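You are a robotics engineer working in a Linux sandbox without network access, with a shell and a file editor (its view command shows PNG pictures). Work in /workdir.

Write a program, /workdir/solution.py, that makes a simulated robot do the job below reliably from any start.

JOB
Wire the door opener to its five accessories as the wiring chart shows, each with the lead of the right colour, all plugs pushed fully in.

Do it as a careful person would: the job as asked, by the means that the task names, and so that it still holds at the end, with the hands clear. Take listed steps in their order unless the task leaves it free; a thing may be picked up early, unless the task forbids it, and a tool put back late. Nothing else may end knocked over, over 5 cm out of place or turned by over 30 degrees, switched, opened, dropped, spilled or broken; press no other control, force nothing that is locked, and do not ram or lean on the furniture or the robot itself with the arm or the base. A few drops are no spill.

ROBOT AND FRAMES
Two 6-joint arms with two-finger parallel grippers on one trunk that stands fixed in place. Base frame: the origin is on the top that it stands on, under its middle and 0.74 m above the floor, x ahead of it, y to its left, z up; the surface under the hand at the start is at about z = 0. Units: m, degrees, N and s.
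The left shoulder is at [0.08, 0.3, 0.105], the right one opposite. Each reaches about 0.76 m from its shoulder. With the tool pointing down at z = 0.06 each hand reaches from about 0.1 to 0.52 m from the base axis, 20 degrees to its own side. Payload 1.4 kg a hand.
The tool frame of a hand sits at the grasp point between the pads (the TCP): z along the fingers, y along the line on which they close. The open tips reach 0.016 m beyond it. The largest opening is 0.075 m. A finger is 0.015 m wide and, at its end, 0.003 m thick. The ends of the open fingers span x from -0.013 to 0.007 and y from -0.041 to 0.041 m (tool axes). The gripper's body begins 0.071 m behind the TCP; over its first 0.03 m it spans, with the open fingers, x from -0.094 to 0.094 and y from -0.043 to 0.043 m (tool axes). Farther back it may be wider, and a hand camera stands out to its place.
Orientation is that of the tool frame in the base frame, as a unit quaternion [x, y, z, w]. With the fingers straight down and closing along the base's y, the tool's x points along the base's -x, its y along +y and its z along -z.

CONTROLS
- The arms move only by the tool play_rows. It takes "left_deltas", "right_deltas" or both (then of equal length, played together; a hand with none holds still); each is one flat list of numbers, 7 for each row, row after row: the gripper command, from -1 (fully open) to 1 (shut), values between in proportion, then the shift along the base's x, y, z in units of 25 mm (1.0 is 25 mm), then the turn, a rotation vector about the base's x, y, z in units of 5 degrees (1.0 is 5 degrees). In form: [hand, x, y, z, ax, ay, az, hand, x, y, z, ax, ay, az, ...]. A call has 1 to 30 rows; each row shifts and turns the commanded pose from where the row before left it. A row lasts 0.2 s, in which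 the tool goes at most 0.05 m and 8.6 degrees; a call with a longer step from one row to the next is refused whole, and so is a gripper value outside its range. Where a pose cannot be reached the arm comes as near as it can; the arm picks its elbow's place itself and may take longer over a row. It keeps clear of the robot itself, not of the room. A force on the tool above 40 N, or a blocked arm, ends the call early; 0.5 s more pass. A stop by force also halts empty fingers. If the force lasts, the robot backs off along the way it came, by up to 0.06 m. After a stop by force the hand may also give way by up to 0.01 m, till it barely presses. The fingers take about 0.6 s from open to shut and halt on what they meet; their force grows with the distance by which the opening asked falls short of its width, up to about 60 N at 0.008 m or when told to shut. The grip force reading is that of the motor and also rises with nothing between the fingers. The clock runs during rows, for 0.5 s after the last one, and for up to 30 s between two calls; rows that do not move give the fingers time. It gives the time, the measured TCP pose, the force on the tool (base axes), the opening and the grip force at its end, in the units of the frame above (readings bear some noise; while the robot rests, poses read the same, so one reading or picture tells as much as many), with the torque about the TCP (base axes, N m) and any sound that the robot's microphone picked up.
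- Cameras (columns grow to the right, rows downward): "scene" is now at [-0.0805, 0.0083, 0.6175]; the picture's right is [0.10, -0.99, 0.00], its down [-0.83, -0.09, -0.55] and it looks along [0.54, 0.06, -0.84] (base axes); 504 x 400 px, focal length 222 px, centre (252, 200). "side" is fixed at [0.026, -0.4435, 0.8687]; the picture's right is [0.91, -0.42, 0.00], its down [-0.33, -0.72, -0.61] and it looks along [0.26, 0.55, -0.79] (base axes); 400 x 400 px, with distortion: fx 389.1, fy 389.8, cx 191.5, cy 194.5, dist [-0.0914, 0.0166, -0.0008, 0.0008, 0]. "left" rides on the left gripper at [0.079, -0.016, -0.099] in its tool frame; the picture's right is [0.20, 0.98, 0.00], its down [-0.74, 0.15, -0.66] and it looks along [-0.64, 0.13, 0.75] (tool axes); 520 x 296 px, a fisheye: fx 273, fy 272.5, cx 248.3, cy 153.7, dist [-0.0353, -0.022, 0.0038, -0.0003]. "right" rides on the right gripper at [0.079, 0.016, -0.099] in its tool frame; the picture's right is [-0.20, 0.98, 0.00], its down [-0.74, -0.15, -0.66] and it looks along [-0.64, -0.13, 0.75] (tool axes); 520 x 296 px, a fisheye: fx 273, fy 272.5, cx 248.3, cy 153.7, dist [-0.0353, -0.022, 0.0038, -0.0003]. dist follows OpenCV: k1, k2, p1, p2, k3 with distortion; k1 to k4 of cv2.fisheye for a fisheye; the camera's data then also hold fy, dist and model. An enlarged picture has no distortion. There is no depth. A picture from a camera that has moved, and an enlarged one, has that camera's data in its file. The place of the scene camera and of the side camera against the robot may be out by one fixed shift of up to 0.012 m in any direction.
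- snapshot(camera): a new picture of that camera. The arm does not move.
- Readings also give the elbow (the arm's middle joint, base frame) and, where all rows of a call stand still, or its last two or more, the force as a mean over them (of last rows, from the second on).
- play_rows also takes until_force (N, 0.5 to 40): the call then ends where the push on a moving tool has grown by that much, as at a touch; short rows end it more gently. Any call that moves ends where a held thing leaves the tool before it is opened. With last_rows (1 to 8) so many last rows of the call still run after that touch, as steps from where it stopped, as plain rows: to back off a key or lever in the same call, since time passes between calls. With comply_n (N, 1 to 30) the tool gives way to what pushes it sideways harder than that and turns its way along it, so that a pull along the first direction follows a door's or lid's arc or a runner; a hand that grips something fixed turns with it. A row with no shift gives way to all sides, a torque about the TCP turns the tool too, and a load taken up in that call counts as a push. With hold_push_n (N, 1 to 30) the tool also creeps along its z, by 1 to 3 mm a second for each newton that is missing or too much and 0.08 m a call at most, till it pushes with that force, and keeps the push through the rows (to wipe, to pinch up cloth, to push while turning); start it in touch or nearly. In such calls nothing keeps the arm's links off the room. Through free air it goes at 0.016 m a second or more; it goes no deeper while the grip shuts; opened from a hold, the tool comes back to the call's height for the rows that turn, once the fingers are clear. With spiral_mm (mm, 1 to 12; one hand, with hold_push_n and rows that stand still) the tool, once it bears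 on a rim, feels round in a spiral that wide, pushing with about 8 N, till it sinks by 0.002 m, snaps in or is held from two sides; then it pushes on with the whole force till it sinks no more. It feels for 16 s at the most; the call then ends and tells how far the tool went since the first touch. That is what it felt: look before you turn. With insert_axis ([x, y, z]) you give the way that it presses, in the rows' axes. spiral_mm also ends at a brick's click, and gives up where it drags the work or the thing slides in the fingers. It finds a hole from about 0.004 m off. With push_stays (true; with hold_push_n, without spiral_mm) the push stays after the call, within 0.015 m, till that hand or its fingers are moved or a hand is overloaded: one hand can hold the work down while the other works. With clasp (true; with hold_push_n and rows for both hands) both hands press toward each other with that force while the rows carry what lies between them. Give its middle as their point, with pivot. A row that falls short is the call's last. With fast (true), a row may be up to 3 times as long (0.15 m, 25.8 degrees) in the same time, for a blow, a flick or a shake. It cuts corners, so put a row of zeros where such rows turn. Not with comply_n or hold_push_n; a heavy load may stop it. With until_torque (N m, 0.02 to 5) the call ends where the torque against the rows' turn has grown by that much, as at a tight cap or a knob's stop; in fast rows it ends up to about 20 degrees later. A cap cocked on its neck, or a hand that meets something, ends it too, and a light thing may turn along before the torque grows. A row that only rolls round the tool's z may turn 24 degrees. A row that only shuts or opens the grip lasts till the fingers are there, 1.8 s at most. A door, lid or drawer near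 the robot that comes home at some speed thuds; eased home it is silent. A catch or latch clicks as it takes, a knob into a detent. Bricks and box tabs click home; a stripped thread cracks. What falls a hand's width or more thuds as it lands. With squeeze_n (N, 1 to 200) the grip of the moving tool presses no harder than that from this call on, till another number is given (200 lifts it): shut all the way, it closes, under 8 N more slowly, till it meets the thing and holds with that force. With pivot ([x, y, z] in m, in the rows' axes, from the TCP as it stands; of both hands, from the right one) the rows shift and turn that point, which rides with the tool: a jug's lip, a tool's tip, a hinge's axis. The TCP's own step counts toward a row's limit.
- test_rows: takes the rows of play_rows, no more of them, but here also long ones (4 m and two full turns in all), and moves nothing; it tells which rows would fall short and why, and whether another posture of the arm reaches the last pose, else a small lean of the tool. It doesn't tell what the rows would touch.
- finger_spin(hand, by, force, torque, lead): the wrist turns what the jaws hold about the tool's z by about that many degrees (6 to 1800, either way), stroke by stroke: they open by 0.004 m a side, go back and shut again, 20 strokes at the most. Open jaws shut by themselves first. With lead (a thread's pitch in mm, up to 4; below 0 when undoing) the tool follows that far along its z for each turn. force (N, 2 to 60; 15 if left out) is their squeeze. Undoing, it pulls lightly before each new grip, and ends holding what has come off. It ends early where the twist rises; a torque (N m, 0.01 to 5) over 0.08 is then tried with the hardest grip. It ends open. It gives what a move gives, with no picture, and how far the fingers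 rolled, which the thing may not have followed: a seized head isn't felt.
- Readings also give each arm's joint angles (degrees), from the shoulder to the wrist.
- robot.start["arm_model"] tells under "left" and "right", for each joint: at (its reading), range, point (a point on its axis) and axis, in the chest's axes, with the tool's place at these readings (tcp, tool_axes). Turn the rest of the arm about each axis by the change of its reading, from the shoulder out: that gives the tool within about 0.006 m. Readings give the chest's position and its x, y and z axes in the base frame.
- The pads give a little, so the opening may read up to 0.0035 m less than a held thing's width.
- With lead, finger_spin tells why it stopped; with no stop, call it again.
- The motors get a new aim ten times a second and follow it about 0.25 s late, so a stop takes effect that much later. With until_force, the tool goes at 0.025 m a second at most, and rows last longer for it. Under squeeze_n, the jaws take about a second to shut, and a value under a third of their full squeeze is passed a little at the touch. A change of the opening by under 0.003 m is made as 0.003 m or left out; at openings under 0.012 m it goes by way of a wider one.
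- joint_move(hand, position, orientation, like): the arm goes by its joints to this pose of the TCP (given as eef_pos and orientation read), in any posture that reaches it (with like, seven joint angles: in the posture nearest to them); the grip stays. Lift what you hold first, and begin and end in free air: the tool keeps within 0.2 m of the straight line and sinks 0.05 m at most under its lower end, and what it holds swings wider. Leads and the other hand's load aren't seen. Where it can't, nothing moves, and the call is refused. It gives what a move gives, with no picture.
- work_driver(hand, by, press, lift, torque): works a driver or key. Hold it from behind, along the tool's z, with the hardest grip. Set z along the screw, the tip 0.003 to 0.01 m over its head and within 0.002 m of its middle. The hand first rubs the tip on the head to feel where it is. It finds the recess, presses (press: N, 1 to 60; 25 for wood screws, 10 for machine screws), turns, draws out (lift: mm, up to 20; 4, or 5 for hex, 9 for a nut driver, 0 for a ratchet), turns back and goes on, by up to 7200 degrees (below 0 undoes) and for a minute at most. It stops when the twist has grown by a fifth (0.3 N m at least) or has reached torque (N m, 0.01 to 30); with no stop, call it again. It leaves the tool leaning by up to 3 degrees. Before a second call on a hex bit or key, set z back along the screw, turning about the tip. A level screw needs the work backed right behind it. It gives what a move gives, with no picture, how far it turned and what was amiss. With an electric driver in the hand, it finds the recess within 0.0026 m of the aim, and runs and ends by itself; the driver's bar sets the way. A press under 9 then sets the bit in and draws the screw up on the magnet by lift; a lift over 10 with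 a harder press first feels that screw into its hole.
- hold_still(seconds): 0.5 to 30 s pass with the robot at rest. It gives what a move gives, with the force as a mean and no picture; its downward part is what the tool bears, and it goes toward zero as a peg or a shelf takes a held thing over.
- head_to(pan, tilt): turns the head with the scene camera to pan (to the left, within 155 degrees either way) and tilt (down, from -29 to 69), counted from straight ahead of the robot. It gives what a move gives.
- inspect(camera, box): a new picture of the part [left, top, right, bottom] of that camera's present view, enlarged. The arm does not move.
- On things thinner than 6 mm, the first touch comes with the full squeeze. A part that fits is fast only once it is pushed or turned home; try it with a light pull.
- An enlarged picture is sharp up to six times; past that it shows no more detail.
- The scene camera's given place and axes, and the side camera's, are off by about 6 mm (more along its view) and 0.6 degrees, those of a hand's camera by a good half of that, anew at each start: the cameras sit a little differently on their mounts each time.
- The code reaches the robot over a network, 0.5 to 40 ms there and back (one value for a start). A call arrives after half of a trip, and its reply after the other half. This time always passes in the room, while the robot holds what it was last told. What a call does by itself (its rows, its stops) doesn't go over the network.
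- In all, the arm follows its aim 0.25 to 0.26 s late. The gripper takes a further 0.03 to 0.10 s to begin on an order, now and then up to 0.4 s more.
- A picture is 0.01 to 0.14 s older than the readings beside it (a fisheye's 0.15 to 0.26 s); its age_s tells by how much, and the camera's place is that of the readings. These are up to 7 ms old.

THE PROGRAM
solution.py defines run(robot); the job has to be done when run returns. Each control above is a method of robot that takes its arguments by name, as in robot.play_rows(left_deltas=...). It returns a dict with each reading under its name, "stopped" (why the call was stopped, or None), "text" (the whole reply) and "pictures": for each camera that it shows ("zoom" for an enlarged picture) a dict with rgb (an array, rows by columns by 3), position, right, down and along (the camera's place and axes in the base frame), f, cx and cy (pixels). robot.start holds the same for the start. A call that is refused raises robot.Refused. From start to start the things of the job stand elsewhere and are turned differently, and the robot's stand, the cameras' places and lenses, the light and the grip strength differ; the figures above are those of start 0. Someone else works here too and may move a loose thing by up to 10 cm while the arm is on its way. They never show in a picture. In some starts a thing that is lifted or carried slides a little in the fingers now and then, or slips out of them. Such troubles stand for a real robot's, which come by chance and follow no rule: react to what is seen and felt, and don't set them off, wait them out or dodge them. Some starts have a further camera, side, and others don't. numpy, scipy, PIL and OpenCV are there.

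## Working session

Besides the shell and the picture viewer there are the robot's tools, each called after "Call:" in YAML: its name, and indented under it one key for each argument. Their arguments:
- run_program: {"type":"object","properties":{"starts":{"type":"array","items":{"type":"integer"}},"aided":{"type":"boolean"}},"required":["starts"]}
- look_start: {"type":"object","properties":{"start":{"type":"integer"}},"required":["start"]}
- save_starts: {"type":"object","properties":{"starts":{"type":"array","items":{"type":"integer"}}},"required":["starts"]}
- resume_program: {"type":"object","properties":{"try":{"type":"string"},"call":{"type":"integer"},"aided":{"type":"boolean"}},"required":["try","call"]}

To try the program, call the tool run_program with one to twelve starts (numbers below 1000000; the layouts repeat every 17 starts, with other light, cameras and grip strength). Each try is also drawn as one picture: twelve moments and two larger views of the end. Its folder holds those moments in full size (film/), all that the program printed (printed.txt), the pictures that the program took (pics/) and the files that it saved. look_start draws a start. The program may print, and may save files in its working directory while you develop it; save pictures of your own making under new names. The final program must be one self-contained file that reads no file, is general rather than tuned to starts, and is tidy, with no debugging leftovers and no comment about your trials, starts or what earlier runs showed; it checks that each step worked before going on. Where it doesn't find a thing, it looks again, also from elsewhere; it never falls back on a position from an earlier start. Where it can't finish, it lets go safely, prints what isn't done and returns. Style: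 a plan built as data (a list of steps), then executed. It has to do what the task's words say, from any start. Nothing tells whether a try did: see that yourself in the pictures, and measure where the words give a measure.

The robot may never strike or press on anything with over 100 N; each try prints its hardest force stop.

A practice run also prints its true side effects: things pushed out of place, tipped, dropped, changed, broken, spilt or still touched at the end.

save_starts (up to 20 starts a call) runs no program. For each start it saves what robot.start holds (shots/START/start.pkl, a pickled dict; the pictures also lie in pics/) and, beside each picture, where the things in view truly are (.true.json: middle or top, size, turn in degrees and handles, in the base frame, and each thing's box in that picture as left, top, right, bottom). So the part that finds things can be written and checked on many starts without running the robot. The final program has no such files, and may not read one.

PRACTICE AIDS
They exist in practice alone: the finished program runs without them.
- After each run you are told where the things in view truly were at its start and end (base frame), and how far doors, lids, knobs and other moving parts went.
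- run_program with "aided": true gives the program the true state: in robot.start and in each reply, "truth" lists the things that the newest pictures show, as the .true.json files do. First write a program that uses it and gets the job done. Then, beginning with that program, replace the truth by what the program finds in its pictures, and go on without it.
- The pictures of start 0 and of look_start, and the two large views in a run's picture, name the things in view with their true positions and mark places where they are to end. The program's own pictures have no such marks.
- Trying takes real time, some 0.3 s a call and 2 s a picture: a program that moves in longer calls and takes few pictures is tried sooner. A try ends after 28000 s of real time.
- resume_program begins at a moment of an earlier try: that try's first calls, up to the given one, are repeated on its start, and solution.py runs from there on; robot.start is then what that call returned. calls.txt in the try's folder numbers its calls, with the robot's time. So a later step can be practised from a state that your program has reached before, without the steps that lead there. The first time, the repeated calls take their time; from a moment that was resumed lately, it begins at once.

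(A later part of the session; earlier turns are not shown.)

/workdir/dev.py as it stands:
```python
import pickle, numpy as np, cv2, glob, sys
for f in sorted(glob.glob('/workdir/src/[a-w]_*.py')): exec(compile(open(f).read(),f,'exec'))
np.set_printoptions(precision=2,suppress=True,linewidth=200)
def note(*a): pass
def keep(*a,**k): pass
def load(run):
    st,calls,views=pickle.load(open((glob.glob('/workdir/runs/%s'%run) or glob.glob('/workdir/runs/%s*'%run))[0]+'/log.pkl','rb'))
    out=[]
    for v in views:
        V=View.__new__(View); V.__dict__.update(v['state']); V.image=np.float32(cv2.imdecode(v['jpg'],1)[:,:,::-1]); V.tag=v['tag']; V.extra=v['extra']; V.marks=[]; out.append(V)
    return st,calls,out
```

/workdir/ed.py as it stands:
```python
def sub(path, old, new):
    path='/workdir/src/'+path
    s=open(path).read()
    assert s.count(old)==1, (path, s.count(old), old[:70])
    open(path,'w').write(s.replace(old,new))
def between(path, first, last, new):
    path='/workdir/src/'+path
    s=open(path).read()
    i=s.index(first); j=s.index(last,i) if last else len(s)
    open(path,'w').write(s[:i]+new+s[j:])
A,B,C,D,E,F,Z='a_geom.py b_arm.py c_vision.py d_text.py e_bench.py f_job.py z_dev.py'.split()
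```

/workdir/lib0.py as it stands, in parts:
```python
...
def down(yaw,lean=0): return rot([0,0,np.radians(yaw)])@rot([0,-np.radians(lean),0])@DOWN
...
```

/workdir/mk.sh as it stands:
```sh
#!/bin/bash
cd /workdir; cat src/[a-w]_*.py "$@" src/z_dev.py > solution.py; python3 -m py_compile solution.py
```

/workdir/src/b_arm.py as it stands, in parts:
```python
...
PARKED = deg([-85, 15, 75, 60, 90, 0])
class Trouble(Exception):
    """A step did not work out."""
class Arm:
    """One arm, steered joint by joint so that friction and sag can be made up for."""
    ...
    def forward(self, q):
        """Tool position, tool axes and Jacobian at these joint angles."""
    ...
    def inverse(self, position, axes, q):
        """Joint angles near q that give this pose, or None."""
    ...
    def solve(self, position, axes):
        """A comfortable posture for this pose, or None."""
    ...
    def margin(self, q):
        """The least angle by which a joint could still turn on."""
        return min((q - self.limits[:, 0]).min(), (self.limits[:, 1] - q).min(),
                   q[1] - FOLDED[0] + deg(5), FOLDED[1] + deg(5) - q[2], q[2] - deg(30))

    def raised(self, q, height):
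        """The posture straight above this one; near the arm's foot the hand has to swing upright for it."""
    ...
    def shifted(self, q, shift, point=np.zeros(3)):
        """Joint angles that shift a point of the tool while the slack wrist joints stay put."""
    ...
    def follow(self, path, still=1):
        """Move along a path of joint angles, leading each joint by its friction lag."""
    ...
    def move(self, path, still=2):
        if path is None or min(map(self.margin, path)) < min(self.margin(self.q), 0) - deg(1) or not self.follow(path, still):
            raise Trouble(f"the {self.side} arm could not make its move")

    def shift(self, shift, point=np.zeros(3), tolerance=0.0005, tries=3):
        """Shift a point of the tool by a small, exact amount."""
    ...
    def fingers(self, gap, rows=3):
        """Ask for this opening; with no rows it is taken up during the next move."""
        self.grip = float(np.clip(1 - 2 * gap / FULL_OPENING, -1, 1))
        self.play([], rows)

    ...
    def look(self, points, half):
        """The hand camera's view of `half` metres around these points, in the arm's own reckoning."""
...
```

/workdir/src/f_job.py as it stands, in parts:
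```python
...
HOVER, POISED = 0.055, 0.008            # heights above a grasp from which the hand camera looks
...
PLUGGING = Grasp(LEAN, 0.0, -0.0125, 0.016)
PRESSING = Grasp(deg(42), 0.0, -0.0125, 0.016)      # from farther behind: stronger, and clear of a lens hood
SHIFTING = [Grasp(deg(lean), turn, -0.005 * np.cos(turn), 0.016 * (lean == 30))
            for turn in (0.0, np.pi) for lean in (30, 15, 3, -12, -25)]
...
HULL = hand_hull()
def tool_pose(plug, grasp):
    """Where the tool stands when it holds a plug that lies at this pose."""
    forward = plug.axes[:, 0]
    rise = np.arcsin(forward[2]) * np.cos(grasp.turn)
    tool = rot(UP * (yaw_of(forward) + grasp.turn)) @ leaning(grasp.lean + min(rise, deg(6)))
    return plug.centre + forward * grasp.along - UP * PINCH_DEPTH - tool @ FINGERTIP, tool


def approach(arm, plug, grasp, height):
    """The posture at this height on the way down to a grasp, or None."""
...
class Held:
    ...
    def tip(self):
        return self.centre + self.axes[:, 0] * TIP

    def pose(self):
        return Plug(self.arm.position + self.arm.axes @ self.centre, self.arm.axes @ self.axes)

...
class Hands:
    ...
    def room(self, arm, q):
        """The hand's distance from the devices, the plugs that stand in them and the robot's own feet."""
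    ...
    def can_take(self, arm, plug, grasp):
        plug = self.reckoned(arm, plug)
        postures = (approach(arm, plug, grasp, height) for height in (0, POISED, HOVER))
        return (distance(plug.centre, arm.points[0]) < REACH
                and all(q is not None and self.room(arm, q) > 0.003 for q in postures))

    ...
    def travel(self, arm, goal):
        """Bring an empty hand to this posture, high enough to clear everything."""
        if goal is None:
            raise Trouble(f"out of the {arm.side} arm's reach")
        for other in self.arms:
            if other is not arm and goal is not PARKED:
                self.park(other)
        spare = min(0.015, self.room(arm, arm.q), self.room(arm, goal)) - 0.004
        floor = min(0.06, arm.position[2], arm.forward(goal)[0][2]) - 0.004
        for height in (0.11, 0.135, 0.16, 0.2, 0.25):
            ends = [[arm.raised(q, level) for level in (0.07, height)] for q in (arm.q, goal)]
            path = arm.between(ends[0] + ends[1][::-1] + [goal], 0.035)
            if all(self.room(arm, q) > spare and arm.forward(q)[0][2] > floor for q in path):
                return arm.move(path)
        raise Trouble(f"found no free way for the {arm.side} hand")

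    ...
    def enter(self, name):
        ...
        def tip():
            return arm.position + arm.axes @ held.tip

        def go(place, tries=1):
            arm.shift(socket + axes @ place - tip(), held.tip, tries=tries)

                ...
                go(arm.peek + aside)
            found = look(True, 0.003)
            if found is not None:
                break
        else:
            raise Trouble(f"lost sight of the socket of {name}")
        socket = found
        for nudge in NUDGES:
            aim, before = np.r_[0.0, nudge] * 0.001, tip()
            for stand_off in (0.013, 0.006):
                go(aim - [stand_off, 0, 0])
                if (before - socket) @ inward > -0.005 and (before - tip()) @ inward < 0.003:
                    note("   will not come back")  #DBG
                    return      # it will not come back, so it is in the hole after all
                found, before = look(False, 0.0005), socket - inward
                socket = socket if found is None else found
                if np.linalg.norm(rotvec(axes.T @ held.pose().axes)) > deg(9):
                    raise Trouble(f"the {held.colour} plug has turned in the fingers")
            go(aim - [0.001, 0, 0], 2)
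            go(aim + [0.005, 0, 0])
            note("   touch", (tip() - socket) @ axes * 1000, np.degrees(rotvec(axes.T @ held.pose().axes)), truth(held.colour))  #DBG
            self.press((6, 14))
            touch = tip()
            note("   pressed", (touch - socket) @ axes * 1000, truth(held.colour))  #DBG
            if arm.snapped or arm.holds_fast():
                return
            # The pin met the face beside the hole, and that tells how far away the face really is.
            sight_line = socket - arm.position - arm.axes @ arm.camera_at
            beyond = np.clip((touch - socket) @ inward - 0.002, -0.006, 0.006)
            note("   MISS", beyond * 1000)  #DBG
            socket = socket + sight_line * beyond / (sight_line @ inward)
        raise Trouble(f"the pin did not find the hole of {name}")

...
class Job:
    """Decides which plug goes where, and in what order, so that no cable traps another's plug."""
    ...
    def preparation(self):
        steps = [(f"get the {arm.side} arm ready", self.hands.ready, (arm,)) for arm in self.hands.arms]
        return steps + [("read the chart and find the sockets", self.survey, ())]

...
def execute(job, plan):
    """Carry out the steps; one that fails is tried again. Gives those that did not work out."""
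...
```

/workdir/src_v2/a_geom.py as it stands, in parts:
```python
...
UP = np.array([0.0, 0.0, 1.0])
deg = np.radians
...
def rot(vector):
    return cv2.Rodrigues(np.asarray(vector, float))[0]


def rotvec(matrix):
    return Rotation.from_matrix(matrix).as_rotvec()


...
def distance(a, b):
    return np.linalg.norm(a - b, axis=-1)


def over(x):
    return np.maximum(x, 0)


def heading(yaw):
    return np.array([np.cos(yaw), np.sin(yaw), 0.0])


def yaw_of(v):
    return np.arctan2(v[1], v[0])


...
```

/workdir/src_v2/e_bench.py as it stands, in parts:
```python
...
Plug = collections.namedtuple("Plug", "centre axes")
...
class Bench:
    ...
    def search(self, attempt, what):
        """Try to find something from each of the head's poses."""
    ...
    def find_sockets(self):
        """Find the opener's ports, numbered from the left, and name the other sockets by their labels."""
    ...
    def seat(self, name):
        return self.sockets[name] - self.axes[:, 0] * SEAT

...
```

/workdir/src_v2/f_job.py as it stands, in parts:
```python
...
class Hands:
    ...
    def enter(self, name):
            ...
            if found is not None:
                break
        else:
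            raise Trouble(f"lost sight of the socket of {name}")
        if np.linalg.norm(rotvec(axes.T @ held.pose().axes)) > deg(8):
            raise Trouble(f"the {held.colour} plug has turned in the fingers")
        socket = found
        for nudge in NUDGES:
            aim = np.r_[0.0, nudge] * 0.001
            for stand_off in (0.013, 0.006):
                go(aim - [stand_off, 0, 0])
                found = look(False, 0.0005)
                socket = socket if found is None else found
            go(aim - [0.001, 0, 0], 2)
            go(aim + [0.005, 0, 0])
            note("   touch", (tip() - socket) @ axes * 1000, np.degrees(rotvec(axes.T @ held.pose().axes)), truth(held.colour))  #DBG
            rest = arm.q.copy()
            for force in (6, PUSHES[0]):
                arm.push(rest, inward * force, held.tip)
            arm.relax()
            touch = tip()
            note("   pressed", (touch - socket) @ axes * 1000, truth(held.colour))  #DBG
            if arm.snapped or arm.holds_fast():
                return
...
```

```bash
cd /workdir && cat > p2.py <<'EOF'
from ed import *
between(F,'''            aim, before = np.r_[0.0, nudge] * 0.001, tip()''','''            go(aim - [0.001, 0, 0], 2)''','''            aim = np.r_[0.0, nudge] * 0.001
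            for stand_off in (0.013, 0.006):
                go(aim - [stand_off, 0, 0])
                found = look(False, 0.0005)
                socket = socket if found is None else found
                if np.linalg.norm(rotvec(axes.T @ held.pose().axes)) > deg(9):
                    raise Trouble(f"the {held.colour} plug has turned in the fingers")
''')
sub(F,'''                return
            # The pin met''','''                return
            arm.shift(-inward * 0.01, held.tip, tries=1)
            if (touch - tip()) @ inward < 0.003:    # it will not come back, so it is in the hole after all
                note("   will not come back")  #DBG
                return
            # The pin met''')
sub(F,'''        floor = min(0.06, arm.position[2], arm.forward(goal)[0][2]) - 0.004
''','')
between(F,'''            ends = [[arm.raised(q, level)''','''                return arm.move(path)''','''            up, down = ([arm.raised(q, level) for level in (0.07, height)] for q in (arm.q, goal))
            path = arm.between(up + down[::-1] + [goal], 0.035)
            if (all(arm.forward(q)[0][2] > 0.08 for q in np.linspace(up[1], down[1], 12))
                    and all(self.room(arm, q) > spare for q in path)):
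''')
sub(B,'''        if path is None or min(map(self.margin, path)) < min(self.margin(self.q), 0) - deg(1) or not self.follow(path, still):
''','''        within_limits = path is not None and min(map(self.margin, path)) > min(self.margin(self.q), 0) - deg(1)
        if not (within_limits and self.follow(path, still)):
''')
EOF
python3 p2.py && ./mk.sh && cat > t13.py <<'EOF'
from dev import *
class R: pass
st,calls,V=load('015_start0')
r=R(); r.start=st; job=Job(r); b=job.bench; H=job.hands
tiles=[v for v in V if v.tag=='tile']; it=itertools.cycle(tiles); b.look=lambda p,h: next(it); b.whole=tiles[0]; b.find_sockets()
L,Rr=H.arms
def why(arm,plug,g):
    if H.can_take(arm,plug,g):
        arm.q=PARKED.copy(); arm.position=arm.forward(arm.q)[0]; arm.move=lambda p,s=2: None
        try:
            H.travel(arm,approach(arm,plug,g,HOVER))
            arm.q=approach(arm,plug,g,0); arm.position=arm.forward(arm.q)[0]
            H.travel(arm,PARKED)
        except Trouble: return 'T'
        return '.'
    if any(approach(arm,plug,g,h) is None for h in (0,POISED,HOVER)): return 'x'
    return 'r'
if __name__=='__main__':
  Rr.q=PARKED.copy(); Rr.adrift=L.adrift=False
  ys=np.arange(0.5,-0.3,-0.03)
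  for yaw in (0,35,-35):
    print('yaw',yaw)
    for x in np.arange(0.36,0.13,-0.025):
      print('%.3f'%x,' | '.join(''.join(why(L,Plug(np.array([x,y,0.0075]),rot(UP*deg(yaw))),g) for y in ys) for g in (PLUGGING,SHIFTING[1],SHIFTING[2],SHIFTING[3],SHIFTING[7])))
  print({n:[why(a,Plug(b.seat(n),b.axes),PRESSING) for a in (L,)] for n in b.sockets})
EOF
time python3 t13.py
```

```text
yaw 0
0.360 .....................rxxxxx | ..................TTxxxxxxx | ....rrrrrrrrrrrrrrxxxxxxxxx | xx..rrrrrrrrxxxxxxxxxxxxxxx | xxxxxxxxxxxxxxxxxxxxxxxxxxx
0.335 .....................Txxxxx | ...................TTxxxxxx | ....rrrrrrrrrrrrrrrxxxxxxxx | ....rrrrrrrrrrxxxxxxxxxxxxx | xxxxxxxxxxxxxxxxxxxxxxxxxxx
0.310 .....................Trxxxx | ...................TTxxxxxx | .................TTTxxxxxxx | ....rrrrrrrrrrrrxxxxxxxxxxx | xxxxxxxxxxxxxxxxxxxxxxxxxxx
0.285 .....rrrr.............Txxxx | ....................TTxxxxx | .................TTTxxxxxxx | .................xxxxxxxxxx | xxxxxxxxxxxxxxxxxxxxxxxxxxx
0.260 ....rrrrrr............Txxxx | ....................TTxxxxx | ..................TTTxxxxxx | ..................xxxxxxxxx | xxxxxxxxxxxxxxxxxxxxTxxxxxx
0.235 ....rxxxxrr...........Txxxx | .....rrrr...........TTxxxxx | ..................TTTxxxxxx | ...................xxxxxxxx | xxxxxxxxxxxxxxxxxx..TTxxxxx
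0.210 ....xxxxxx......rrr..TTxxxx | ....rrrrrr..........TTxxxxx | .....rrrr..........TTxxxxxx | ...................Txxxxxxx | xxxxxxxxxxxxxxxx....TTxxxxx
0.185 ....xxxxxx.....rrrrr.TTxxxx | ....rrrrrr..........TTxxxxx | ....rrrrrr.........TTTxxxxx | .....rrrr...........xxxxxxx | xxxxxxxxxxxxxx......TTxxxxx
0.160 ...rxxxxxx.....rrrrr.TTxxxx | ....rrrrrr.....rrrr...Txxxx | ....rrrrrr..........TTxxxxx | ....rrrrrr..........Txxxxxx | ..xxxxxxxxxx........TTxxxxx
0.135 ....xxxxxxr...TrrrrrTTTxxxx | ....rrxxxrr....rrrrr..Txxxx | ....rrrrrr.....rrrr..Txxxxx | ....rrrrrr..........Txxxxxx | ....xxxxxxr..........Txxxxx
yaw 35
0.360 ................TTTxxxxxxxx | ................TTTxxxxxxxx | .....rrrrrrrrrrrrrrxxxxxxxx | xxx..rrrrrrrrrrrrrxxxxxxxxx | xxxxxxxxxxxxrrrrrrrxxxxxxxx
0.335 ................TTTxxxxxxxx | .................TTxxxxxxxx | ......rrrrrrrrrrrrrxxxxxxxx | x....rrrrrrrrrrrrrrxxxxxxxx | xxxxxxxxxxxxrrrrrrrrxxxxxxx
0.310 .................TTxxxxxxxx | .................TTTxxxxxxx | .................TTTxxxxxxx | ......rrrrrrrrrrrrrrxxxxxxx | xxxxxxxxxxxrrrrrrrrrxxxxxxx
0.285 ..................Txxxxxxxx | ..................TTxxxxxxx | ..................TTTxxxxxx | .......r..r.......TTTxxxxxx | xxxxxxxxxxx.......TTxxxxxxx
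0.260 ...rrrr............xxxxxxxx | ...................Txxxxxxx | ..................TTTxxxxxx | ...................TTTxxxxx | xxxxxxxxxx........TTTxxxxxx
0.235 ..rrxxr...........xxxxxxxxx | .....r.............TTxxxxxx | ...................TTTxxxxx | ....................TTTxxxx | xxxxxxxxxx.........TTxxxxxx
0.210 .rrxxxxx.........xxxxxxxxxx | ...rrrrr............Txxxxxx | .....rr.............TTxxxxx | .....................TTxxxx | xxxxxxxxx..........TTxxxxxx
0.185 .rxxxxxxr.....xxxxxxxxxxxxx | ..rrrrrrr............xxxxxx | ....rrrr.............Txxxxx | ......rr.............TTTxxx | xxxxxxxxr..........TTTxxxxx
0.160 .rxxxxxxx.xxxxxxxxxxxxxxxxx | ..rrrrrrr......r.....xxxxxx | ...rrrrrr.............xxxxx | ....rrrrr.............TTxxx | xxxxxxxxr..........TTTxxxxx
0.135 .rxxxxxxxxxxxxxxxxxxxxxxxxx | ..rrrxxxr.....rrr.xxxxxxxxx | ..rrrrrrr......rr.....Txxxx | ...rrrrrr.............TTxxx | xxxxxxxxxT..........TTxxxxx
yaw -35
0.360 .....................rrrxxx | ...................TTxxxxxx | ...rrrrrrrrrrrrrrrxxxxxxxxx | ..rrrrrrrrrxxxxxxxxxxxxxxxx | ..xxxxxxxxxxxxxxxxxxxxxxxxx
0.335 ......................rrxxx | ....................Txxxxxx | ....rrrrrrrrrrrrrrrxxxxxxxx | ...rrrrrrrrrrxxxxxxxxxxxxxx | ...xxxxxxxxxxxxxxxxxxxxxxxx
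0.310 ......................rrrxx | ....................TTxxxxx | ................TTTxxxxxxxx | ....rrrrrrrrrrxxxxxxxxxxxxx | ...xxxxxxxxxxxxxxxxxxxxxxxx
0.285 .......................rrxx | .....................Txxxxx | .................TTTxxxxxxx | .....r..r......xxxxxxxxxxxx | ....xxxxxxxxxxxxxxxxxxxxxxx
0.260 ........rrr............rrxx | .....................Txxxxx | ..................TTxxxxxxx | ................xxxxxxxxxxx | ....xxxxxxxxxxxxxxxxxxxxxxx
0.235 ........xxrr...........rrxx | ........rr...........TTxxxx | ..................TTTxxxxxx | .................xxxxxxxxxx | .....xxxxxxxxxxxxxxxxxxxxxx
0.210 .......xxxxxr...........rxx | .......rrrr...........Txxxx | .......rr..........TTxxxxxx | .................xxxxxxxxxx | .....xxxxxxxxxxxxxxxxxxxxxx
0.185 x....rxxxxxxr.....rrr...rrx | ......rrrrrr..........Txxxx | ......rrrrr........TTxxxxxx | ......rrr.........xxxxxxxxx | ......xxxxxxxxxxxxxxxxxxxxx
0.160 xxxxrxxxxxxxr.....rrrr..rrx | .....rrrrrrr......r....xxxx | .....rrrrrrr.......TTTxxxxx | ......rrrr........xxxxxxxxx | .....rxxxxxxxxxxxxxxxxxxxxx
0.135 xxxxxxxxxxxxr....rrrrrr.rrx | ....rrxxxrrr.....rrr...xxxx | ....rrrrrrrr.....rr.TTxxxxx | ....rrrrrrr......TTxxxxxxxx | ....rrxxxxxxxxxxxxxxxxxxxxx
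{'port 1': ['.'], 'port 2': ['.'], 'port 3': ['.'], 'port 4': ['.'], 'port 5': ['.'], 'port 6': ['.'], 'WALL BUTTON': ['r'], 'BACKUP BATTERY': ['x'], 'KEYPAD': ['x'], 'BEAM SENDER': ['.'], 'BEAM RECEIVER': ['.']}
real	1m48.817s
user	1m45.572s
sys	0m0.145s
```

```bash
cd /workdir && cat > p3.py <<'EOF'
from ed import *
between(B,'    def raised(self','    def shifted','''    def raised(self, q, height):
        """The posture straight above this one. Near the arm's foot, and far out, the hand has to swing for it."""
        position, axes, _ = self.forward(q)
        rise = UP * over(height - position[2])
        options = (self.inverse(position + rise, rot(np.cross(UP, axes[:, 2]) * share) @ axes, q)
                   for share in (0, 0.35, 0.7, 1.0, 1.5))
        options = itertools.chain(options, [self.shifted(q, rise)])
        return next((above for above in options if above is not None and self.margin(above) > deg(4)), q)

''')
EOF
python3 p3.py && ./mk.sh && cat > src/x7.py <<'EOF'


def run(robot):
    """Check the posture model against the controller's own."""
    job = Job(robot)
    execute(job, job.preparation())
    H = job.hands
    rng = np.random.default_rng(1)
    arm = H.arms[int(rng.random() < 2) * 0]
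    n = bad = 0
    for arm in H.arms:
        for trial in range(3000):
            x, y = rng.uniform(0.13, 0.37), arm.outward * rng.uniform(-0.1, 0.5)
            plug = Plug(np.array([x, y, 0.0075]), rot(UP * rng.uniform(-2, 2)))
            g = ([PLUGGING] * 3 + SHIFTING)[rng.integers(13)]
            if not H.can_take(arm, plug, g):
                continue
            q0 = approach(arm, plug, g, 0)
            if H.room(arm, q0) > 0.03 and arm.margin(q0) > deg(15) and rng.random() < 0.93:
                continue
            got = []
            move = arm.move
            arm.move = lambda p, s=2: got.append(p)
            try:
                H.travel(arm, approach(arm, plug, g, HOVER))
            except Trouble:
                note("noway", arm.side, plug.centre * 1000); continue
            finally:
                arm.move = move
            path = got[0] + list(np.linspace(got[0][-1], approach(arm, plug, g, POISED), 4)[1:]) + [q0]
            idx = np.unique(np.round(np.linspace(0, len(path) - 1, 30) ** 1).astype(int)) if len(path) <= 30 else np.r_[np.unique(np.round(np.linspace(2, len(path) - 19, 12)).astype(int)), np.arange(len(path) - 18, len(path))]
            p0, r0, _ = arm.forward(arm.aim); rows = []
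            for i in idx:
                p, r, _ = arm.forward(path[i])
                rows += [arm.grip, *((p - p0) / 0.025), *(rotvec(r @ r0.T) / deg(5))]; p0, r0 = p, r
            rep = robot.test_rows(**{arm.side + "_deltas": [float(v) for v in rows]})
            n += 1
            if n == 1: note(rep["text"])
            if "short" in rep["text"].replace("fall short", "") or "meet" in rep["text"]:
                bad += 1
                note("BAD", arm.side, plug.centre * 1000, np.degrees(yaw_of(plug.axes[:, 0])), np.degrees(np.array(g[:2])), np.degrees(q0), H.room(arm, q0) * 1000, len(idx), rep["text"][:300].replace("\n", " "))
            if n % 200 == 0:
                break
    print(n, bad)
EOF
./mk.sh src/x7.py
```

```text
(no output)
```

Call:
run_program:
  starts: [0]
  aided: true

```text
start 0: the program ran to its end; ended at 47 s after 417 calls; force stops 0; side effects: none; picture: runs/020_start0/film.png
truly, at the start (base frame, m): yellow lead middle [0.161, 0.079, 0.003]; yellow plug middle [0.261, 0.04, 0.008], turned -83.0 degrees; yellow plug middle [0.25, 0.139, 0.008], turned -83.0 degrees; white lead middle [0.222, 0.265, 0.003]; white plug middle [0.319, 0.217, 0.008], turned -89.0 degrees; white plug middle [0.316, 0.317, 0.008], turned -89.0 degrees; red lead middle [0.215, -0.102, 0.003]; red plug middle [0.321, -0.087, 0.008], turned -110.0 degrees; red plug middle [0.287, -0.181, 0.008], turned -110.0 degrees; purple lead middle [0.254, 0.071, 0.003]; purple plug middle [0.336, 0.142, 0.008], turned -77.0 degrees; purple plug middle [0.358, 0.044, 0.008], turned -77.0 degrees; orange lead middle [0.275, -0.207, 0.003]; orange plug middle [0.373, -0.163, 0.008], turned -94.0 degrees; orange plug middle [0.366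, -0.263, 0.008], turned -94.0 degrees; wiring chart middle [0.66, 0.119, 0.168], turned -85.0 degrees
truly, at the end (base frame, m): yellow lead middle [0.161, 0.079, 0.003]; yellow plug middle [0.261, 0.04, 0.008], turned -83.0 degrees; yellow plug middle [0.25, 0.139, 0.008], turned -83.0 degrees; white lead middle [0.222, 0.265, 0.003]; white plug middle [0.319, 0.217, 0.008], turned -89.0 degrees; white plug middle [0.316, 0.317, 0.008], turned -89.0 degrees; red lead middle [0.215, -0.102, 0.003]; red plug middle [0.321, -0.087, 0.008], turned -110.0 degrees; red plug middle [0.287, -0.181, 0.008], turned -110.0 degrees; purple lead middle [0.254, 0.071, 0.003]; purple plug middle [0.336, 0.142, 0.008], turned -77.0 degrees; purple plug middle [0.358, 0.044, 0.008], turned -77.0 degrees; orange lead middle [0.275, -0.207, 0.003]; orange plug middle [0.373, -0.163, 0.008], turned -94.0 degrees; orange plug middle [0.366, -0.263, 0.008], turned -94.0 degrees
400 29
```

```bash
cd /workdir && grep -E "noway|BAD" runs/020_start0/notes.txt | sed 's/left hand\|right hand//; s/nothing moved[^:]*//' | cut -c1-330 | head -34
```

```text
BAD left [165.1 417.0   7.5] -15.44 [-12.0 180.0] [-79.3 -24.5 151.5  54.0  78.0  85.2] 52.65 24  would fall short: row 23, 24 (row 23: the arm would meet the robot's body; short by 0.01 m and 1.0 degrees; no clear posture reaches the last pose from here; it does with the tool turned by [-14.0, 4.0, -3.0] degrees about the base 
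BAD left [233.5 471.8   7.5] 42.24 [30.0  0.0] [-45.6 -23.9 149.9  24.0  88.3  -2.9] 34.89 19  would fall short: row 16, 17, 18 (row 16: the arm would meet the robot's body; short by 0.009 m and 1.0 degrees; another posture of the arm reaches the last pose)
BAD left [215.5 349.6   7.5] 52.60 [30.0  0.0] [ -0.7 -41.2 155.8  45.8 113.2  47.8] 5.43 25  would fall short: row 22, 23, 24 (row 22: the arm would meet the robot's body; short by 0.308 m and 84.0 degrees; another posture of the arm reaches the last pose)
BAD left [183.0 185.4   7.5] -59.52 [3.0 0.0] [ 45.8 -11.5 139.0  49.6  89.3 -13.7] 11.22 30  would fall short: row 29, 30 (row 29: the arm would meet the robot's body; short by 0.012 m and 1.0 degrees; no clear posture reaches the last pose from here; it does with the tool turned by [-8.0, 13.0, -1.0] degrees about the base axe
BAD left [187.0 124.4   7.5] -9.53 [-25.0 180.0] [  85.8  -18.9  154.6   38.1  114.2 -105.0] 65.93 30  would fall short: row 29, 30 (row 29: the arm would meet the robot's body; short by 0.009 m and 1.0 degrees; no clear posture reaches the last pose from here; it does with the tool turned by [13.0, -2.0, 6.0] degrees about the 
BAD left [156.2 198.5   7.5] 6.52 [-12.0 180.0] [ 82.3 -34.2 155.9  58.1 102.0 -91.2] 25.05 30  would fall short: row 25, 26, 27, 28, 29, 30 (row 25: the arm would meet the robot's body; short by 0.008 m and 0.0 degrees; no clear posture reaches the last pose from here; it does with the tool turned by [18.0, 23.0, 4.0] degrees a
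BAD left [180.6 434.8   7.5] 13.22 [30.0  0.0] [-63.0 -35.8 154.1  41.3  67.6 -45.7] 15.58 21  would fall short: row 19, 20, 21 (row 19: the arm would meet the robot's body; short by 0.004 m and 5.0 degrees; no clear posture reaches the last pose from here; it does with the tool turned by [-13.0, -3.0, -7.0] degrees about the ba
BAD left [185.1 171.9   7.5] -75.42 [15.0  0.0] [ 45.1 -21.9 145.4  43.5  82.5 -29.5] 12.57 30  would fall short: row 29 (row 29: the arm would meet the robot's body; short by 0.006 m and 0.0 degrees; another posture of the arm reaches the last pose)
BAD left [183.9 402.4   7.5] 46.02 [3.0 0.0] [-40.7 -13.1 140.2  50.0  90.3   5.3] 10.76 19  would fall short: row 18 (row 18: the arm would meet the robot's body; short by 0.011 m and 1.0 degrees; no clear posture reaches the last pose from here; it does with the tool turned by [-15.0, 0.0, -1.0] degrees about the base axes)
BAD left [226.5 116.4   7.5] -39.83 [30.0  0.0] [ 50.4 -22.4 149.1  23.8  95.2   9.2] 35.89 30  would fall short: row 29 (row 29: the arm would meet the robot's body; short by 0.005 m and 1.0 degrees; another posture of the arm reaches the last pose)
BAD left [132.5 162.7   7.5] -0.23 [30.0  0.0] [ 81.9 -29.1 150.2  54.1 119.6  80.4] 49.78 30  would fall short: row 29, 30 (row 29: the arm would meet the robot's body; short by 0.017 m and 5.0 degrees; another posture of the arm reaches the last pose)
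BAD left [230.5 394.1   7.5] -4.47 [30.0  0.0] [-41.9 -32.3 152.8  37.7  68.8 -42.2] 20.73 24  would fall short: row 23, 24 (row 23: the arm would meet the robot's body; short by 0.009 m and 2.0 degrees; no clear posture reaches the last pose from here; it does with the tool turned by [-13.0, 1.0, -8.0] degrees about the base ax
BAD left [164.8 253.8   7.5] -92.24 [15.0  0.0] [ 21.9 -37.7 152.3  60.3  75.9 -69.7] 19.59 30  would fall short: row 27, 28, 29, 30 (row 27: the arm would meet the robot's body; short by 0.013 m and 2.0 degrees; no clear posture reaches the last pose from here; it does with the tool turned by [1.0, 14.0, -4.0] degrees about the
BAD left [190.5 326.2   7.5] -54.27 [  3.0 180.0] [-26.5 -32.0 151.0  61.5  93.0  99.3] 34.01 26  would fall short: row 24, 25, 26 (row 24: the arm would meet the robot's body; short by 0.008 m and 2.0 degrees; another posture of the arm reaches the last pose)
BAD left [169.2 239.3   7.5] 80.98 [15.0  0.0] [ 30.8 -29.3 148.9  66.1 103.9 112.5] 31.50 27  would fall short: row 25, 26, 27 (row 25: the arm would meet the robot's body; short by 0.005 m and 1.0 degrees; another posture of the arm reaches the last pose)
BAD right [ 135.8 -419.8    7.5] -34.72 [-12.0   0.0] [-49.4  -1.1 134.5  58.2  93.0 -14.3] 13.67 20  would fall short: row 19 (row 19: the arm would meet the robot's body; short by 0.004 m and 0.0 degrees; another posture of the arm reaches the last pose)
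noway right [ 176.1 -296.0    7.5]
BAD right [ 150.9 -410.5    7.5] -107.01 [30.0  0.0] [-29.4 -35.1 152.9  55.2 119.2  75.8] 31.39 24  would fall short: row 22, 23, 24 (row 22: joint 2 at its end (1 is at the shoulder); short by 0.416 m and 57.0 degrees; another posture of the arm reaches the last pose)
BAD right [ 174.7 -282.4    7.5] 84.23 [-12.0 180.0] [-30.9 -28.0 153.3  59.8  79.2  64.3] 24.42 22  would fall short: row 19, 20, 21 (row 19: the arm would meet the robot's body; short by 0.008 m and 1.0 degrees; another posture of the arm reaches the last pose)
BAD right [ 183.7 -324.5    7.5] 110.99 [ 30.0 180.0] [ 13.4 -38.8 154.1  60.3 119.7  81.2] 19.14 26  would fall short: row 23, 24, 25, 26 (row 23: the arm would meet the robot's body; short by 0.018 m and 4.0 degrees; no clear posture reaches the last pose from here; it does with the tool turned by [-5.0, 12.0, -8.0] degrees ab
BAD right [ 223.9 -214.7    7.5] -12.95 [30.0  0.0] [ 43.3 -32.1 152.4  42.0 114.6  52.3] 32.01 30  would fall short: row 29, 30 (row 29: the arm would meet the robot's body; short by 0.012 m and 5.0 degrees; another posture of the arm reaches the last pose)
BAD right [ 169.4 -253.3    7.5] -78.33 [  3.0 180.0] [ 38.4 -30.4 150.4  58.7  87.3 -63.2] 30.65 30  would fall short: row 28, 29 (row 28: the arm would meet the robot's body; short by 0.007 m and 1.0 degrees; another posture of the arm reaches the last pose)
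BAD right [ 232.7 -129.6    7.5] 38.26 [30.0  0.0] [ 46.7 -24.1 150.0  24.3  94.2   7.3] 31.89 30  would fall short: row 29 (row 29: the arm would meet the robot's body; short by 0.006 m and 1.0 degrees; another posture of the arm reaches the last pose)
BAD right [ 178.0 -318.6    7.5] 86.12 [  3.0 180.0] [-25.0 -31.2 150.7  59.4  92.8  68.9] 31.12 21  would fall short: row 19, 20, 21 (row 19: the arm would meet the robot's body; short by 0.018 m and 7.0 degrees; another posture of the arm reaches the last pose)
BAD right [ 218.9 -132.6    7.5] 64.06 [30.0  0.0] [ 41.4 -24.1 149.8  26.3  78.9 -19.9] 26.75 30  would fall short: row 27, 28, 29 (row 27: the arm would meet the robot's body; short by 0.005 m and 1.0 degrees; another posture of the arm reaches the last pose)
BAD right [ 183.4 -262.8    7.5] 75.54 [30.0  0.0] [-11.3 -36.8 153.4  61.6  60.0 -86.3] 22.14 30  would fall short: row 27, 28, 29, 30 (row 27: joint 4 at its end (1 is at the shoulder); short by 0.555 m and 112.0 degrees; another posture of the arm reaches the last pose)
BAD right [ 162.4 -226.9    7.5] 102.64 [30.0  0.0] [ 10.6 -33.7 152.2  62.7  60.0 -92.4] 27.99 30  would fall short: row 27, 28, 29, 30 (row 27: the arm would meet the robot's body; short by 0.609 m and 69.0 degrees; another posture of the arm reaches the last pose)
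BAD right [ 183.4 -357.1    7.5] 39.58 [-25.0 180.0] [-76.0 -18.2 154.4  55.1  67.6  62.2] 35.14 22  would fall short: row 20, 21, 22 (row 20: the arm would meet the robot's body; short by 0.01 m and 4.0 degrees; no clear posture reaches the last pose from here; it does with the tool turned by [21.0, 17.0, 13.0] degrees about th
noway right [ 159.3 -340.9    7.5]
BAD right [ 190.6 -338.9    7.5] -9.62 [-12.0   0.0] [-14.0  -1.4 134.8  58.5  90.9  -4.3] 17.36 24  would fall short: row 23 (row 23: the arm would meet the robot's body; short by 0.015 m and 1.0 degrees; no clear posture reaches the last pose from here; it does with the tool turned by [-14.0, 2.0, 3.0] degrees about the base a
BAD right [ 151.5 -392.1    7.5] 5.40 [30.0  0.0] [-72.4 -41.5 155.0  59.5  60.7 -75.9] 13.17 26  would fall short: row 21, 22, 23, 24, 25, 26 (row 21: the arm would meet the robot's body; short by 0.009 m and 3.0 degrees; no clear posture reaches the last pose from here; it does with the tool turned by [-1.0, 15.0, 0.0] degrees
```

```bash
cd /workdir && cat > src/x7.py <<'EOF'


def run(robot):
    """Collect which postures near the foot the controller allows."""
    import re
    job = Job(robot)
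    execute(job, job.preparation()[:2])
    H = job.hands
    rng = np.random.default_rng(1)
    arm = H.arms[0]
    arm.fingers(0.03)
    out = []
    while len(out) < 600:
        g = ([PLUGGING] * 6 + SHIFTING)[rng.integers(16)]
        a = rng.uniform(-1.3, 1.3); yaw = rng.uniform(-1.2, 1.2) + (a * rng.random())
        if rng.random() < 0.25: yaw = rng.uniform(-3, 3)
        z = 0.0075 + rng.choice([0, 0, 0.008, 0.03, 0.055, 0.1])
        poses = [tool_pose(Plug(np.array([0.06, 0.3, z]) + heading(a) * r, rot(UP * yaw)), g) for r in np.arange(0.30, 0.08, -0.01)]
        q = arm.solve(*poses[0])
        if q is None: continue
        path = [q]
        for p in poses[1:]:
            q = arm.inverse(*p, q)
            if q is None or min((q - arm.limits[:, 0]).min(), (arm.limits[:, 1] - q).min()) < deg(4) or np.abs(q - path[-1]).max() > 0.35: break
            path.append(q)
        top = arm.raised(path[0], 0.13)
        path = list(np.linspace(arm.q, top, 7)[1:]) + [arm.raised(path[0], 0.07)] + path
        p0, r0, _ = arm.forward(arm.aim); rows = []
        for q in path[:30]:
            p, r, _ = arm.forward(q)
            rows += [arm.grip, *((p - p0) / 0.025), *(rotvec(r @ r0.T) / deg(5))]; p0, r0 = p, r
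        rep = robot.test_rows(left_deltas=[float(v) for v in rows])
        m = re.search(r"\(row (\d+): ([^;]*);", rep["text"])
        out.append((np.array(path[:30]), int(m.group(1)) if m else None, m.group(2) if m else None))
    pickle.dump(out, open("limits.pkl", "wb"))
EOF
./mk.sh src/x7.py
```

```text
(no output)
```

Call:
run_program:
  starts: [0]
  aided: true

```text
start 0: the program ran to its end; ended at 38 s after 611 calls; force stops 0; side effects: none; picture: runs/021_start0/film.png
truly, at the start (base frame, m): yellow lead middle [0.161, 0.079, 0.003]; yellow plug middle [0.261, 0.04, 0.008], turned -83.0 degrees; yellow plug middle [0.25, 0.139, 0.008], turned -83.0 degrees; white lead middle [0.222, 0.265, 0.003]; white plug middle [0.319, 0.217, 0.008], turned -89.0 degrees; white plug middle [0.316, 0.317, 0.008], turned -89.0 degrees; red lead middle [0.215, -0.102, 0.003]; red plug middle [0.321, -0.087, 0.008], turned -110.0 degrees; red plug middle [0.287, -0.181, 0.008], turned -110.0 degrees; purple lead middle [0.254, 0.071, 0.003]; purple plug middle [0.336, 0.142, 0.008], turned -77.0 degrees; purple plug middle [0.358, 0.044, 0.008], turned -77.0 degrees; orange lead middle [0.275, -0.207, 0.003]; orange plug middle [0.373, -0.163, 0.008], turned -94.0 degrees; orange plug middle [0.366, -0.263, 0.008], turned -94.0 degrees; wiring chart middle [0.66, 0.119, 0.168], turned -85.0 degrees
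truly, at the end (base frame, m): yellow lead middle [0.161, 0.079, 0.003]; yellow plug middle [0.261, 0.04, 0.008], turned -83.0 degrees; yellow plug middle [0.25, 0.139, 0.008], turned -83.0 degrees; white lead middle [0.222, 0.265, 0.003]; white plug middle [0.319, 0.217, 0.008], turned -89.0 degrees; white plug middle [0.316, 0.317, 0.008], turned -89.0 degrees; red lead middle [0.215, -0.102, 0.003]; red plug middle [0.321, -0.087, 0.008], turned -110.0 degrees; red plug middle [0.287, -0.181, 0.008], turned -110.0 degrees; purple lead middle [0.254, 0.071, 0.003]; purple plug middle [0.336, 0.142, 0.008], turned -77.0 degrees; purple plug middle [0.358, 0.044, 0.008], turned -77.0 degrees; orange lead middle [0.275, -0.207, 0.003]; orange plug middle [0.373, -0.163, 0.008], turned -94.0 degrees; orange plug middle [0.366, -0.263, 0.008], turned -94.0 degrees
```

```bash
cd /workdir && cat > e8.py <<'EOF'
from lagd import *
from scipy.optimize import minimize
st,calls,_=pickle.load(open('runs/021_start0/log.pkl','rb'))
r=R(); r.start=st; a=Arm(r,'left')
D=pickle.load(open('runs/021_start0/limits.pkl','rb'))
print(collections.Counter((d[2], d[1] is not None and d[1]>8) for d in D))
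ok=[];bad=[]
for path,row,why in D:
    if row is None: ok+=list(path[7:])
    elif row>8 and 'body' in why: ok+=list(path[7:row-1]); bad.append((path[row-2],path[row-1]))
ok=np.array(ok); last=np.array([b[0] for b in bad]); bad=np.array([b[1] for b in bad]); print(len(ok),len(bad))
def feats(q):
    p,ax,_=a.forward(q); hull=p+HULL@ax.T
    room=distance(hull[:,:2],a.points[0][:2]).min()
    wrist=p-ax[:,2]*0.185
    return [room,*np.degrees(q[1:5]),np.hypot(*(wrist-a.points[0])[:2]),wrist[2],p[2],distance(wrist,a.points[0]+heading(-q[0])*0.02+UP*0.041)]
Fo=np.array([feats(q) for q in ok]); Fb=np.array([feats(q) for q in bad]); Fl=np.array([feats(q) for q in last])
pickle.dump((ok,bad,last,Fo,Fb,Fl),open('v/lim.pkl','wb'))
def plot(i,j,xr,yr):
    im=np.full((450,600,3),255,np.uint8)
    for F,c in ((Fo,(200,200,200)),(Fl,(0,160,0)),(Fb,(0,0,255))):
        for f in F: cv2.circle(im,(int((f[i]-xr[0])/(xr[1]-xr[0])*600),int(450-(f[j]-yr[0])/(yr[1]-yr[0])*450)),2,c,-1)
    for t in np.linspace(0,1,6)[:-1]:
        cv2.putText(im,'%.3g'%(xr[0]+t*(xr[1]-xr[0])),(int(t*600),445),0,0.45,(0,0,0)); cv2.putText(im,'%.3g'%(yr[0]+t*(yr[1]-yr[0])),(0,int(450-t*450)),0,0.45,(0,0,0))
    cv2.rectangle(im,(0,0),(599,449),(0,0,0)); return im
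cv2.imwrite('v/a.png',np.vstack([np.hstack([plot(0,2,(0,0.15),(120,170)),plot(1,2,(-90,10),(120,170))]),np.hstack([plot(3,2,(0,100),(120,170)),plot(0,8,(0,0.15),(0.08,0.28))])]))
EOF
python3 e8.py
```

```text
Counter({("the arm would meet the robot's body", True): 474, (None, False): 123, ("the arm would meet the robot's body", False): 3})
9724 474
```

View /workdir/v/a.png

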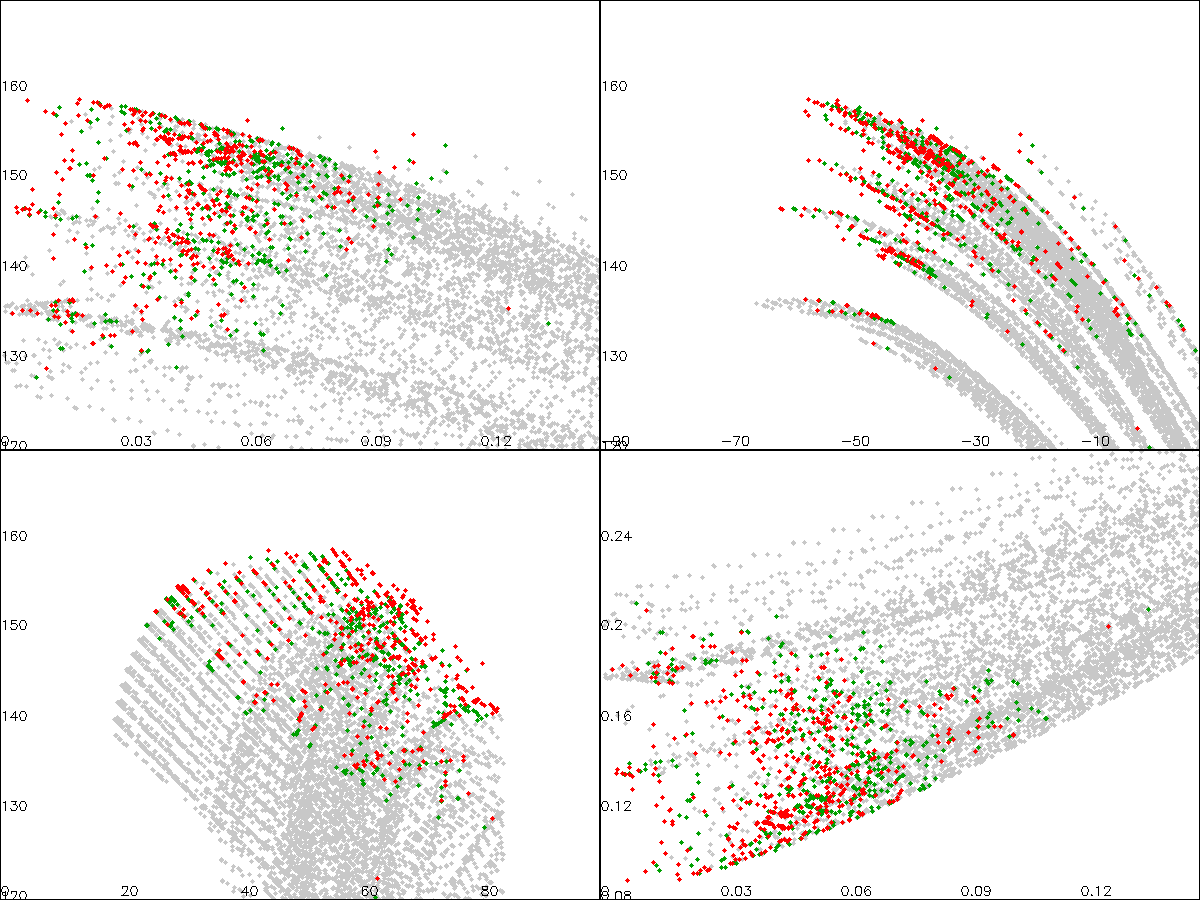

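```bash
cd /workdir && cat > e9.py <<'EOF'
from lagd import *
st,calls,_=pickle.load(open('runs/021_start0/log.pkl','rb'))
r=R(); r.start=st; a=Arm(r,'left')
ok,bad,last,Fo,Fb,Fl=pickle.load(open('v/lim.pkl','rb'))
near=ok[Fo[:,0]<0.12]
P=np.vstack([a.forward(q)[0]+HULL@a.forward(q)[1].T for q in near])
ims=[]
S=1400
def px(p): return (int((0.5-p[1])*S),int((0.22-p[0])*S))
for z0,z1 in ((0,0.03),(0.03,0.06),(0.06,0.09),(0.09,0.12),(0.12,0.15),(0.15,0.2)):
    im=np.full((int(0.24*S),int(0.4*S),3),255,np.uint8)
    for p in P[(P[:,2]>z0)&(P[:,2]<z1)]:
        if p[0]<0.22: cv2.circle(im,px(p),1,(120,120,120),-1)
    cv2.circle(im,px((0.06,0.3)),int(0.045*S),(255,0,0),1); cv2.putText(im,'%g-%g'%(z0,z1),(5,im.shape[0]-8),0,0.6,(0,0,255),2); cv2.rectangle(im,(0,0),im.shape[1::-1],(0,0,0))
    ims.append(im)
cv2.imwrite('v/a.png',np.vstack([np.hstack(ims[:3]),np.hstack(ims[3:])]))
for i in np.argsort(-Fb[:,0])[:14]:
    p,ax,_=a.forward(bad[i]); h=p+HULL@ax.T; j=distance(h[:,:2],a.points[0][:2]).argmin(); print(np.degrees(bad[i]).round(),(p*1000).round(),(h[j]*1000).round(),(HULL[j]*1000).round())
EOF
python3 e9.py
```

```text
[ 78.  -0. 122.  63. 120. 100.] [155.  70.  51.] [131. 107. 162.] [ -47.   43. -101.]
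[ 98.  -4. 136.  63. 110. -53.] [131. 146.  46.] [112. 184. 157.] [  47.  -43. -101.]
[ 86. -20. 155.  44. 115. -92.] [180. 159.  16.] [ 63. 197.  41.] [-94. -43. -71.]
[-101.  -18.  152.   52.   66.   77.] [142. 445.  24.] [ 56. 403.  96.] [ -47.   43. -101.]
[ 85. -24. 148.  60. 120.  97.] [117. 166.  21.] [ 81. 202.  69.] [  0.  43. -56.]
[-93. -24. 148.  60.  60. -97.] [ 98. 441.  21.] [ 68. 400.  69.] [  0. -43. -56.]
[-71. -24. 151.  54.  78.  87.] [179. 404.  18.] [101. 390. 107.] [ -47.   43. -101.]
[-100.  -24.  151.   54.   78.   87.] [113. 449.  18.] [ 51. 398. 107.] [ -47.   43. -101.]
[ 61. -27. 151.  56. 102. -90.] [195. 218.  26.] [116. 223. 115.] [ -47.  -43. -101.]
[-104.  -21.  149.   56.   79.   67.] [100. 433.  18.] [ 73. 394. 117.] [   0.   43. -101.]
[-101.  -22.  148.   58.   79.   67.] [107. 431.  26.] [ 78. 393. 125.] [   0.   43. -101.]
[  66.  -26.  147.   62.   75. -103.] [116. 171.  21.] [ 81. 208. 102.] [-47. -43. -71.]
[ 72. -20. 153.  53. 114. -75.] [197. 224.  24.] [112. 222.  69.] [-47. -43. -71.]
[103. -25. 145.  65. 101. -70.] [106. 169.  48.] [ 80. 209. 147.] [   0.  -43. -101.]
```

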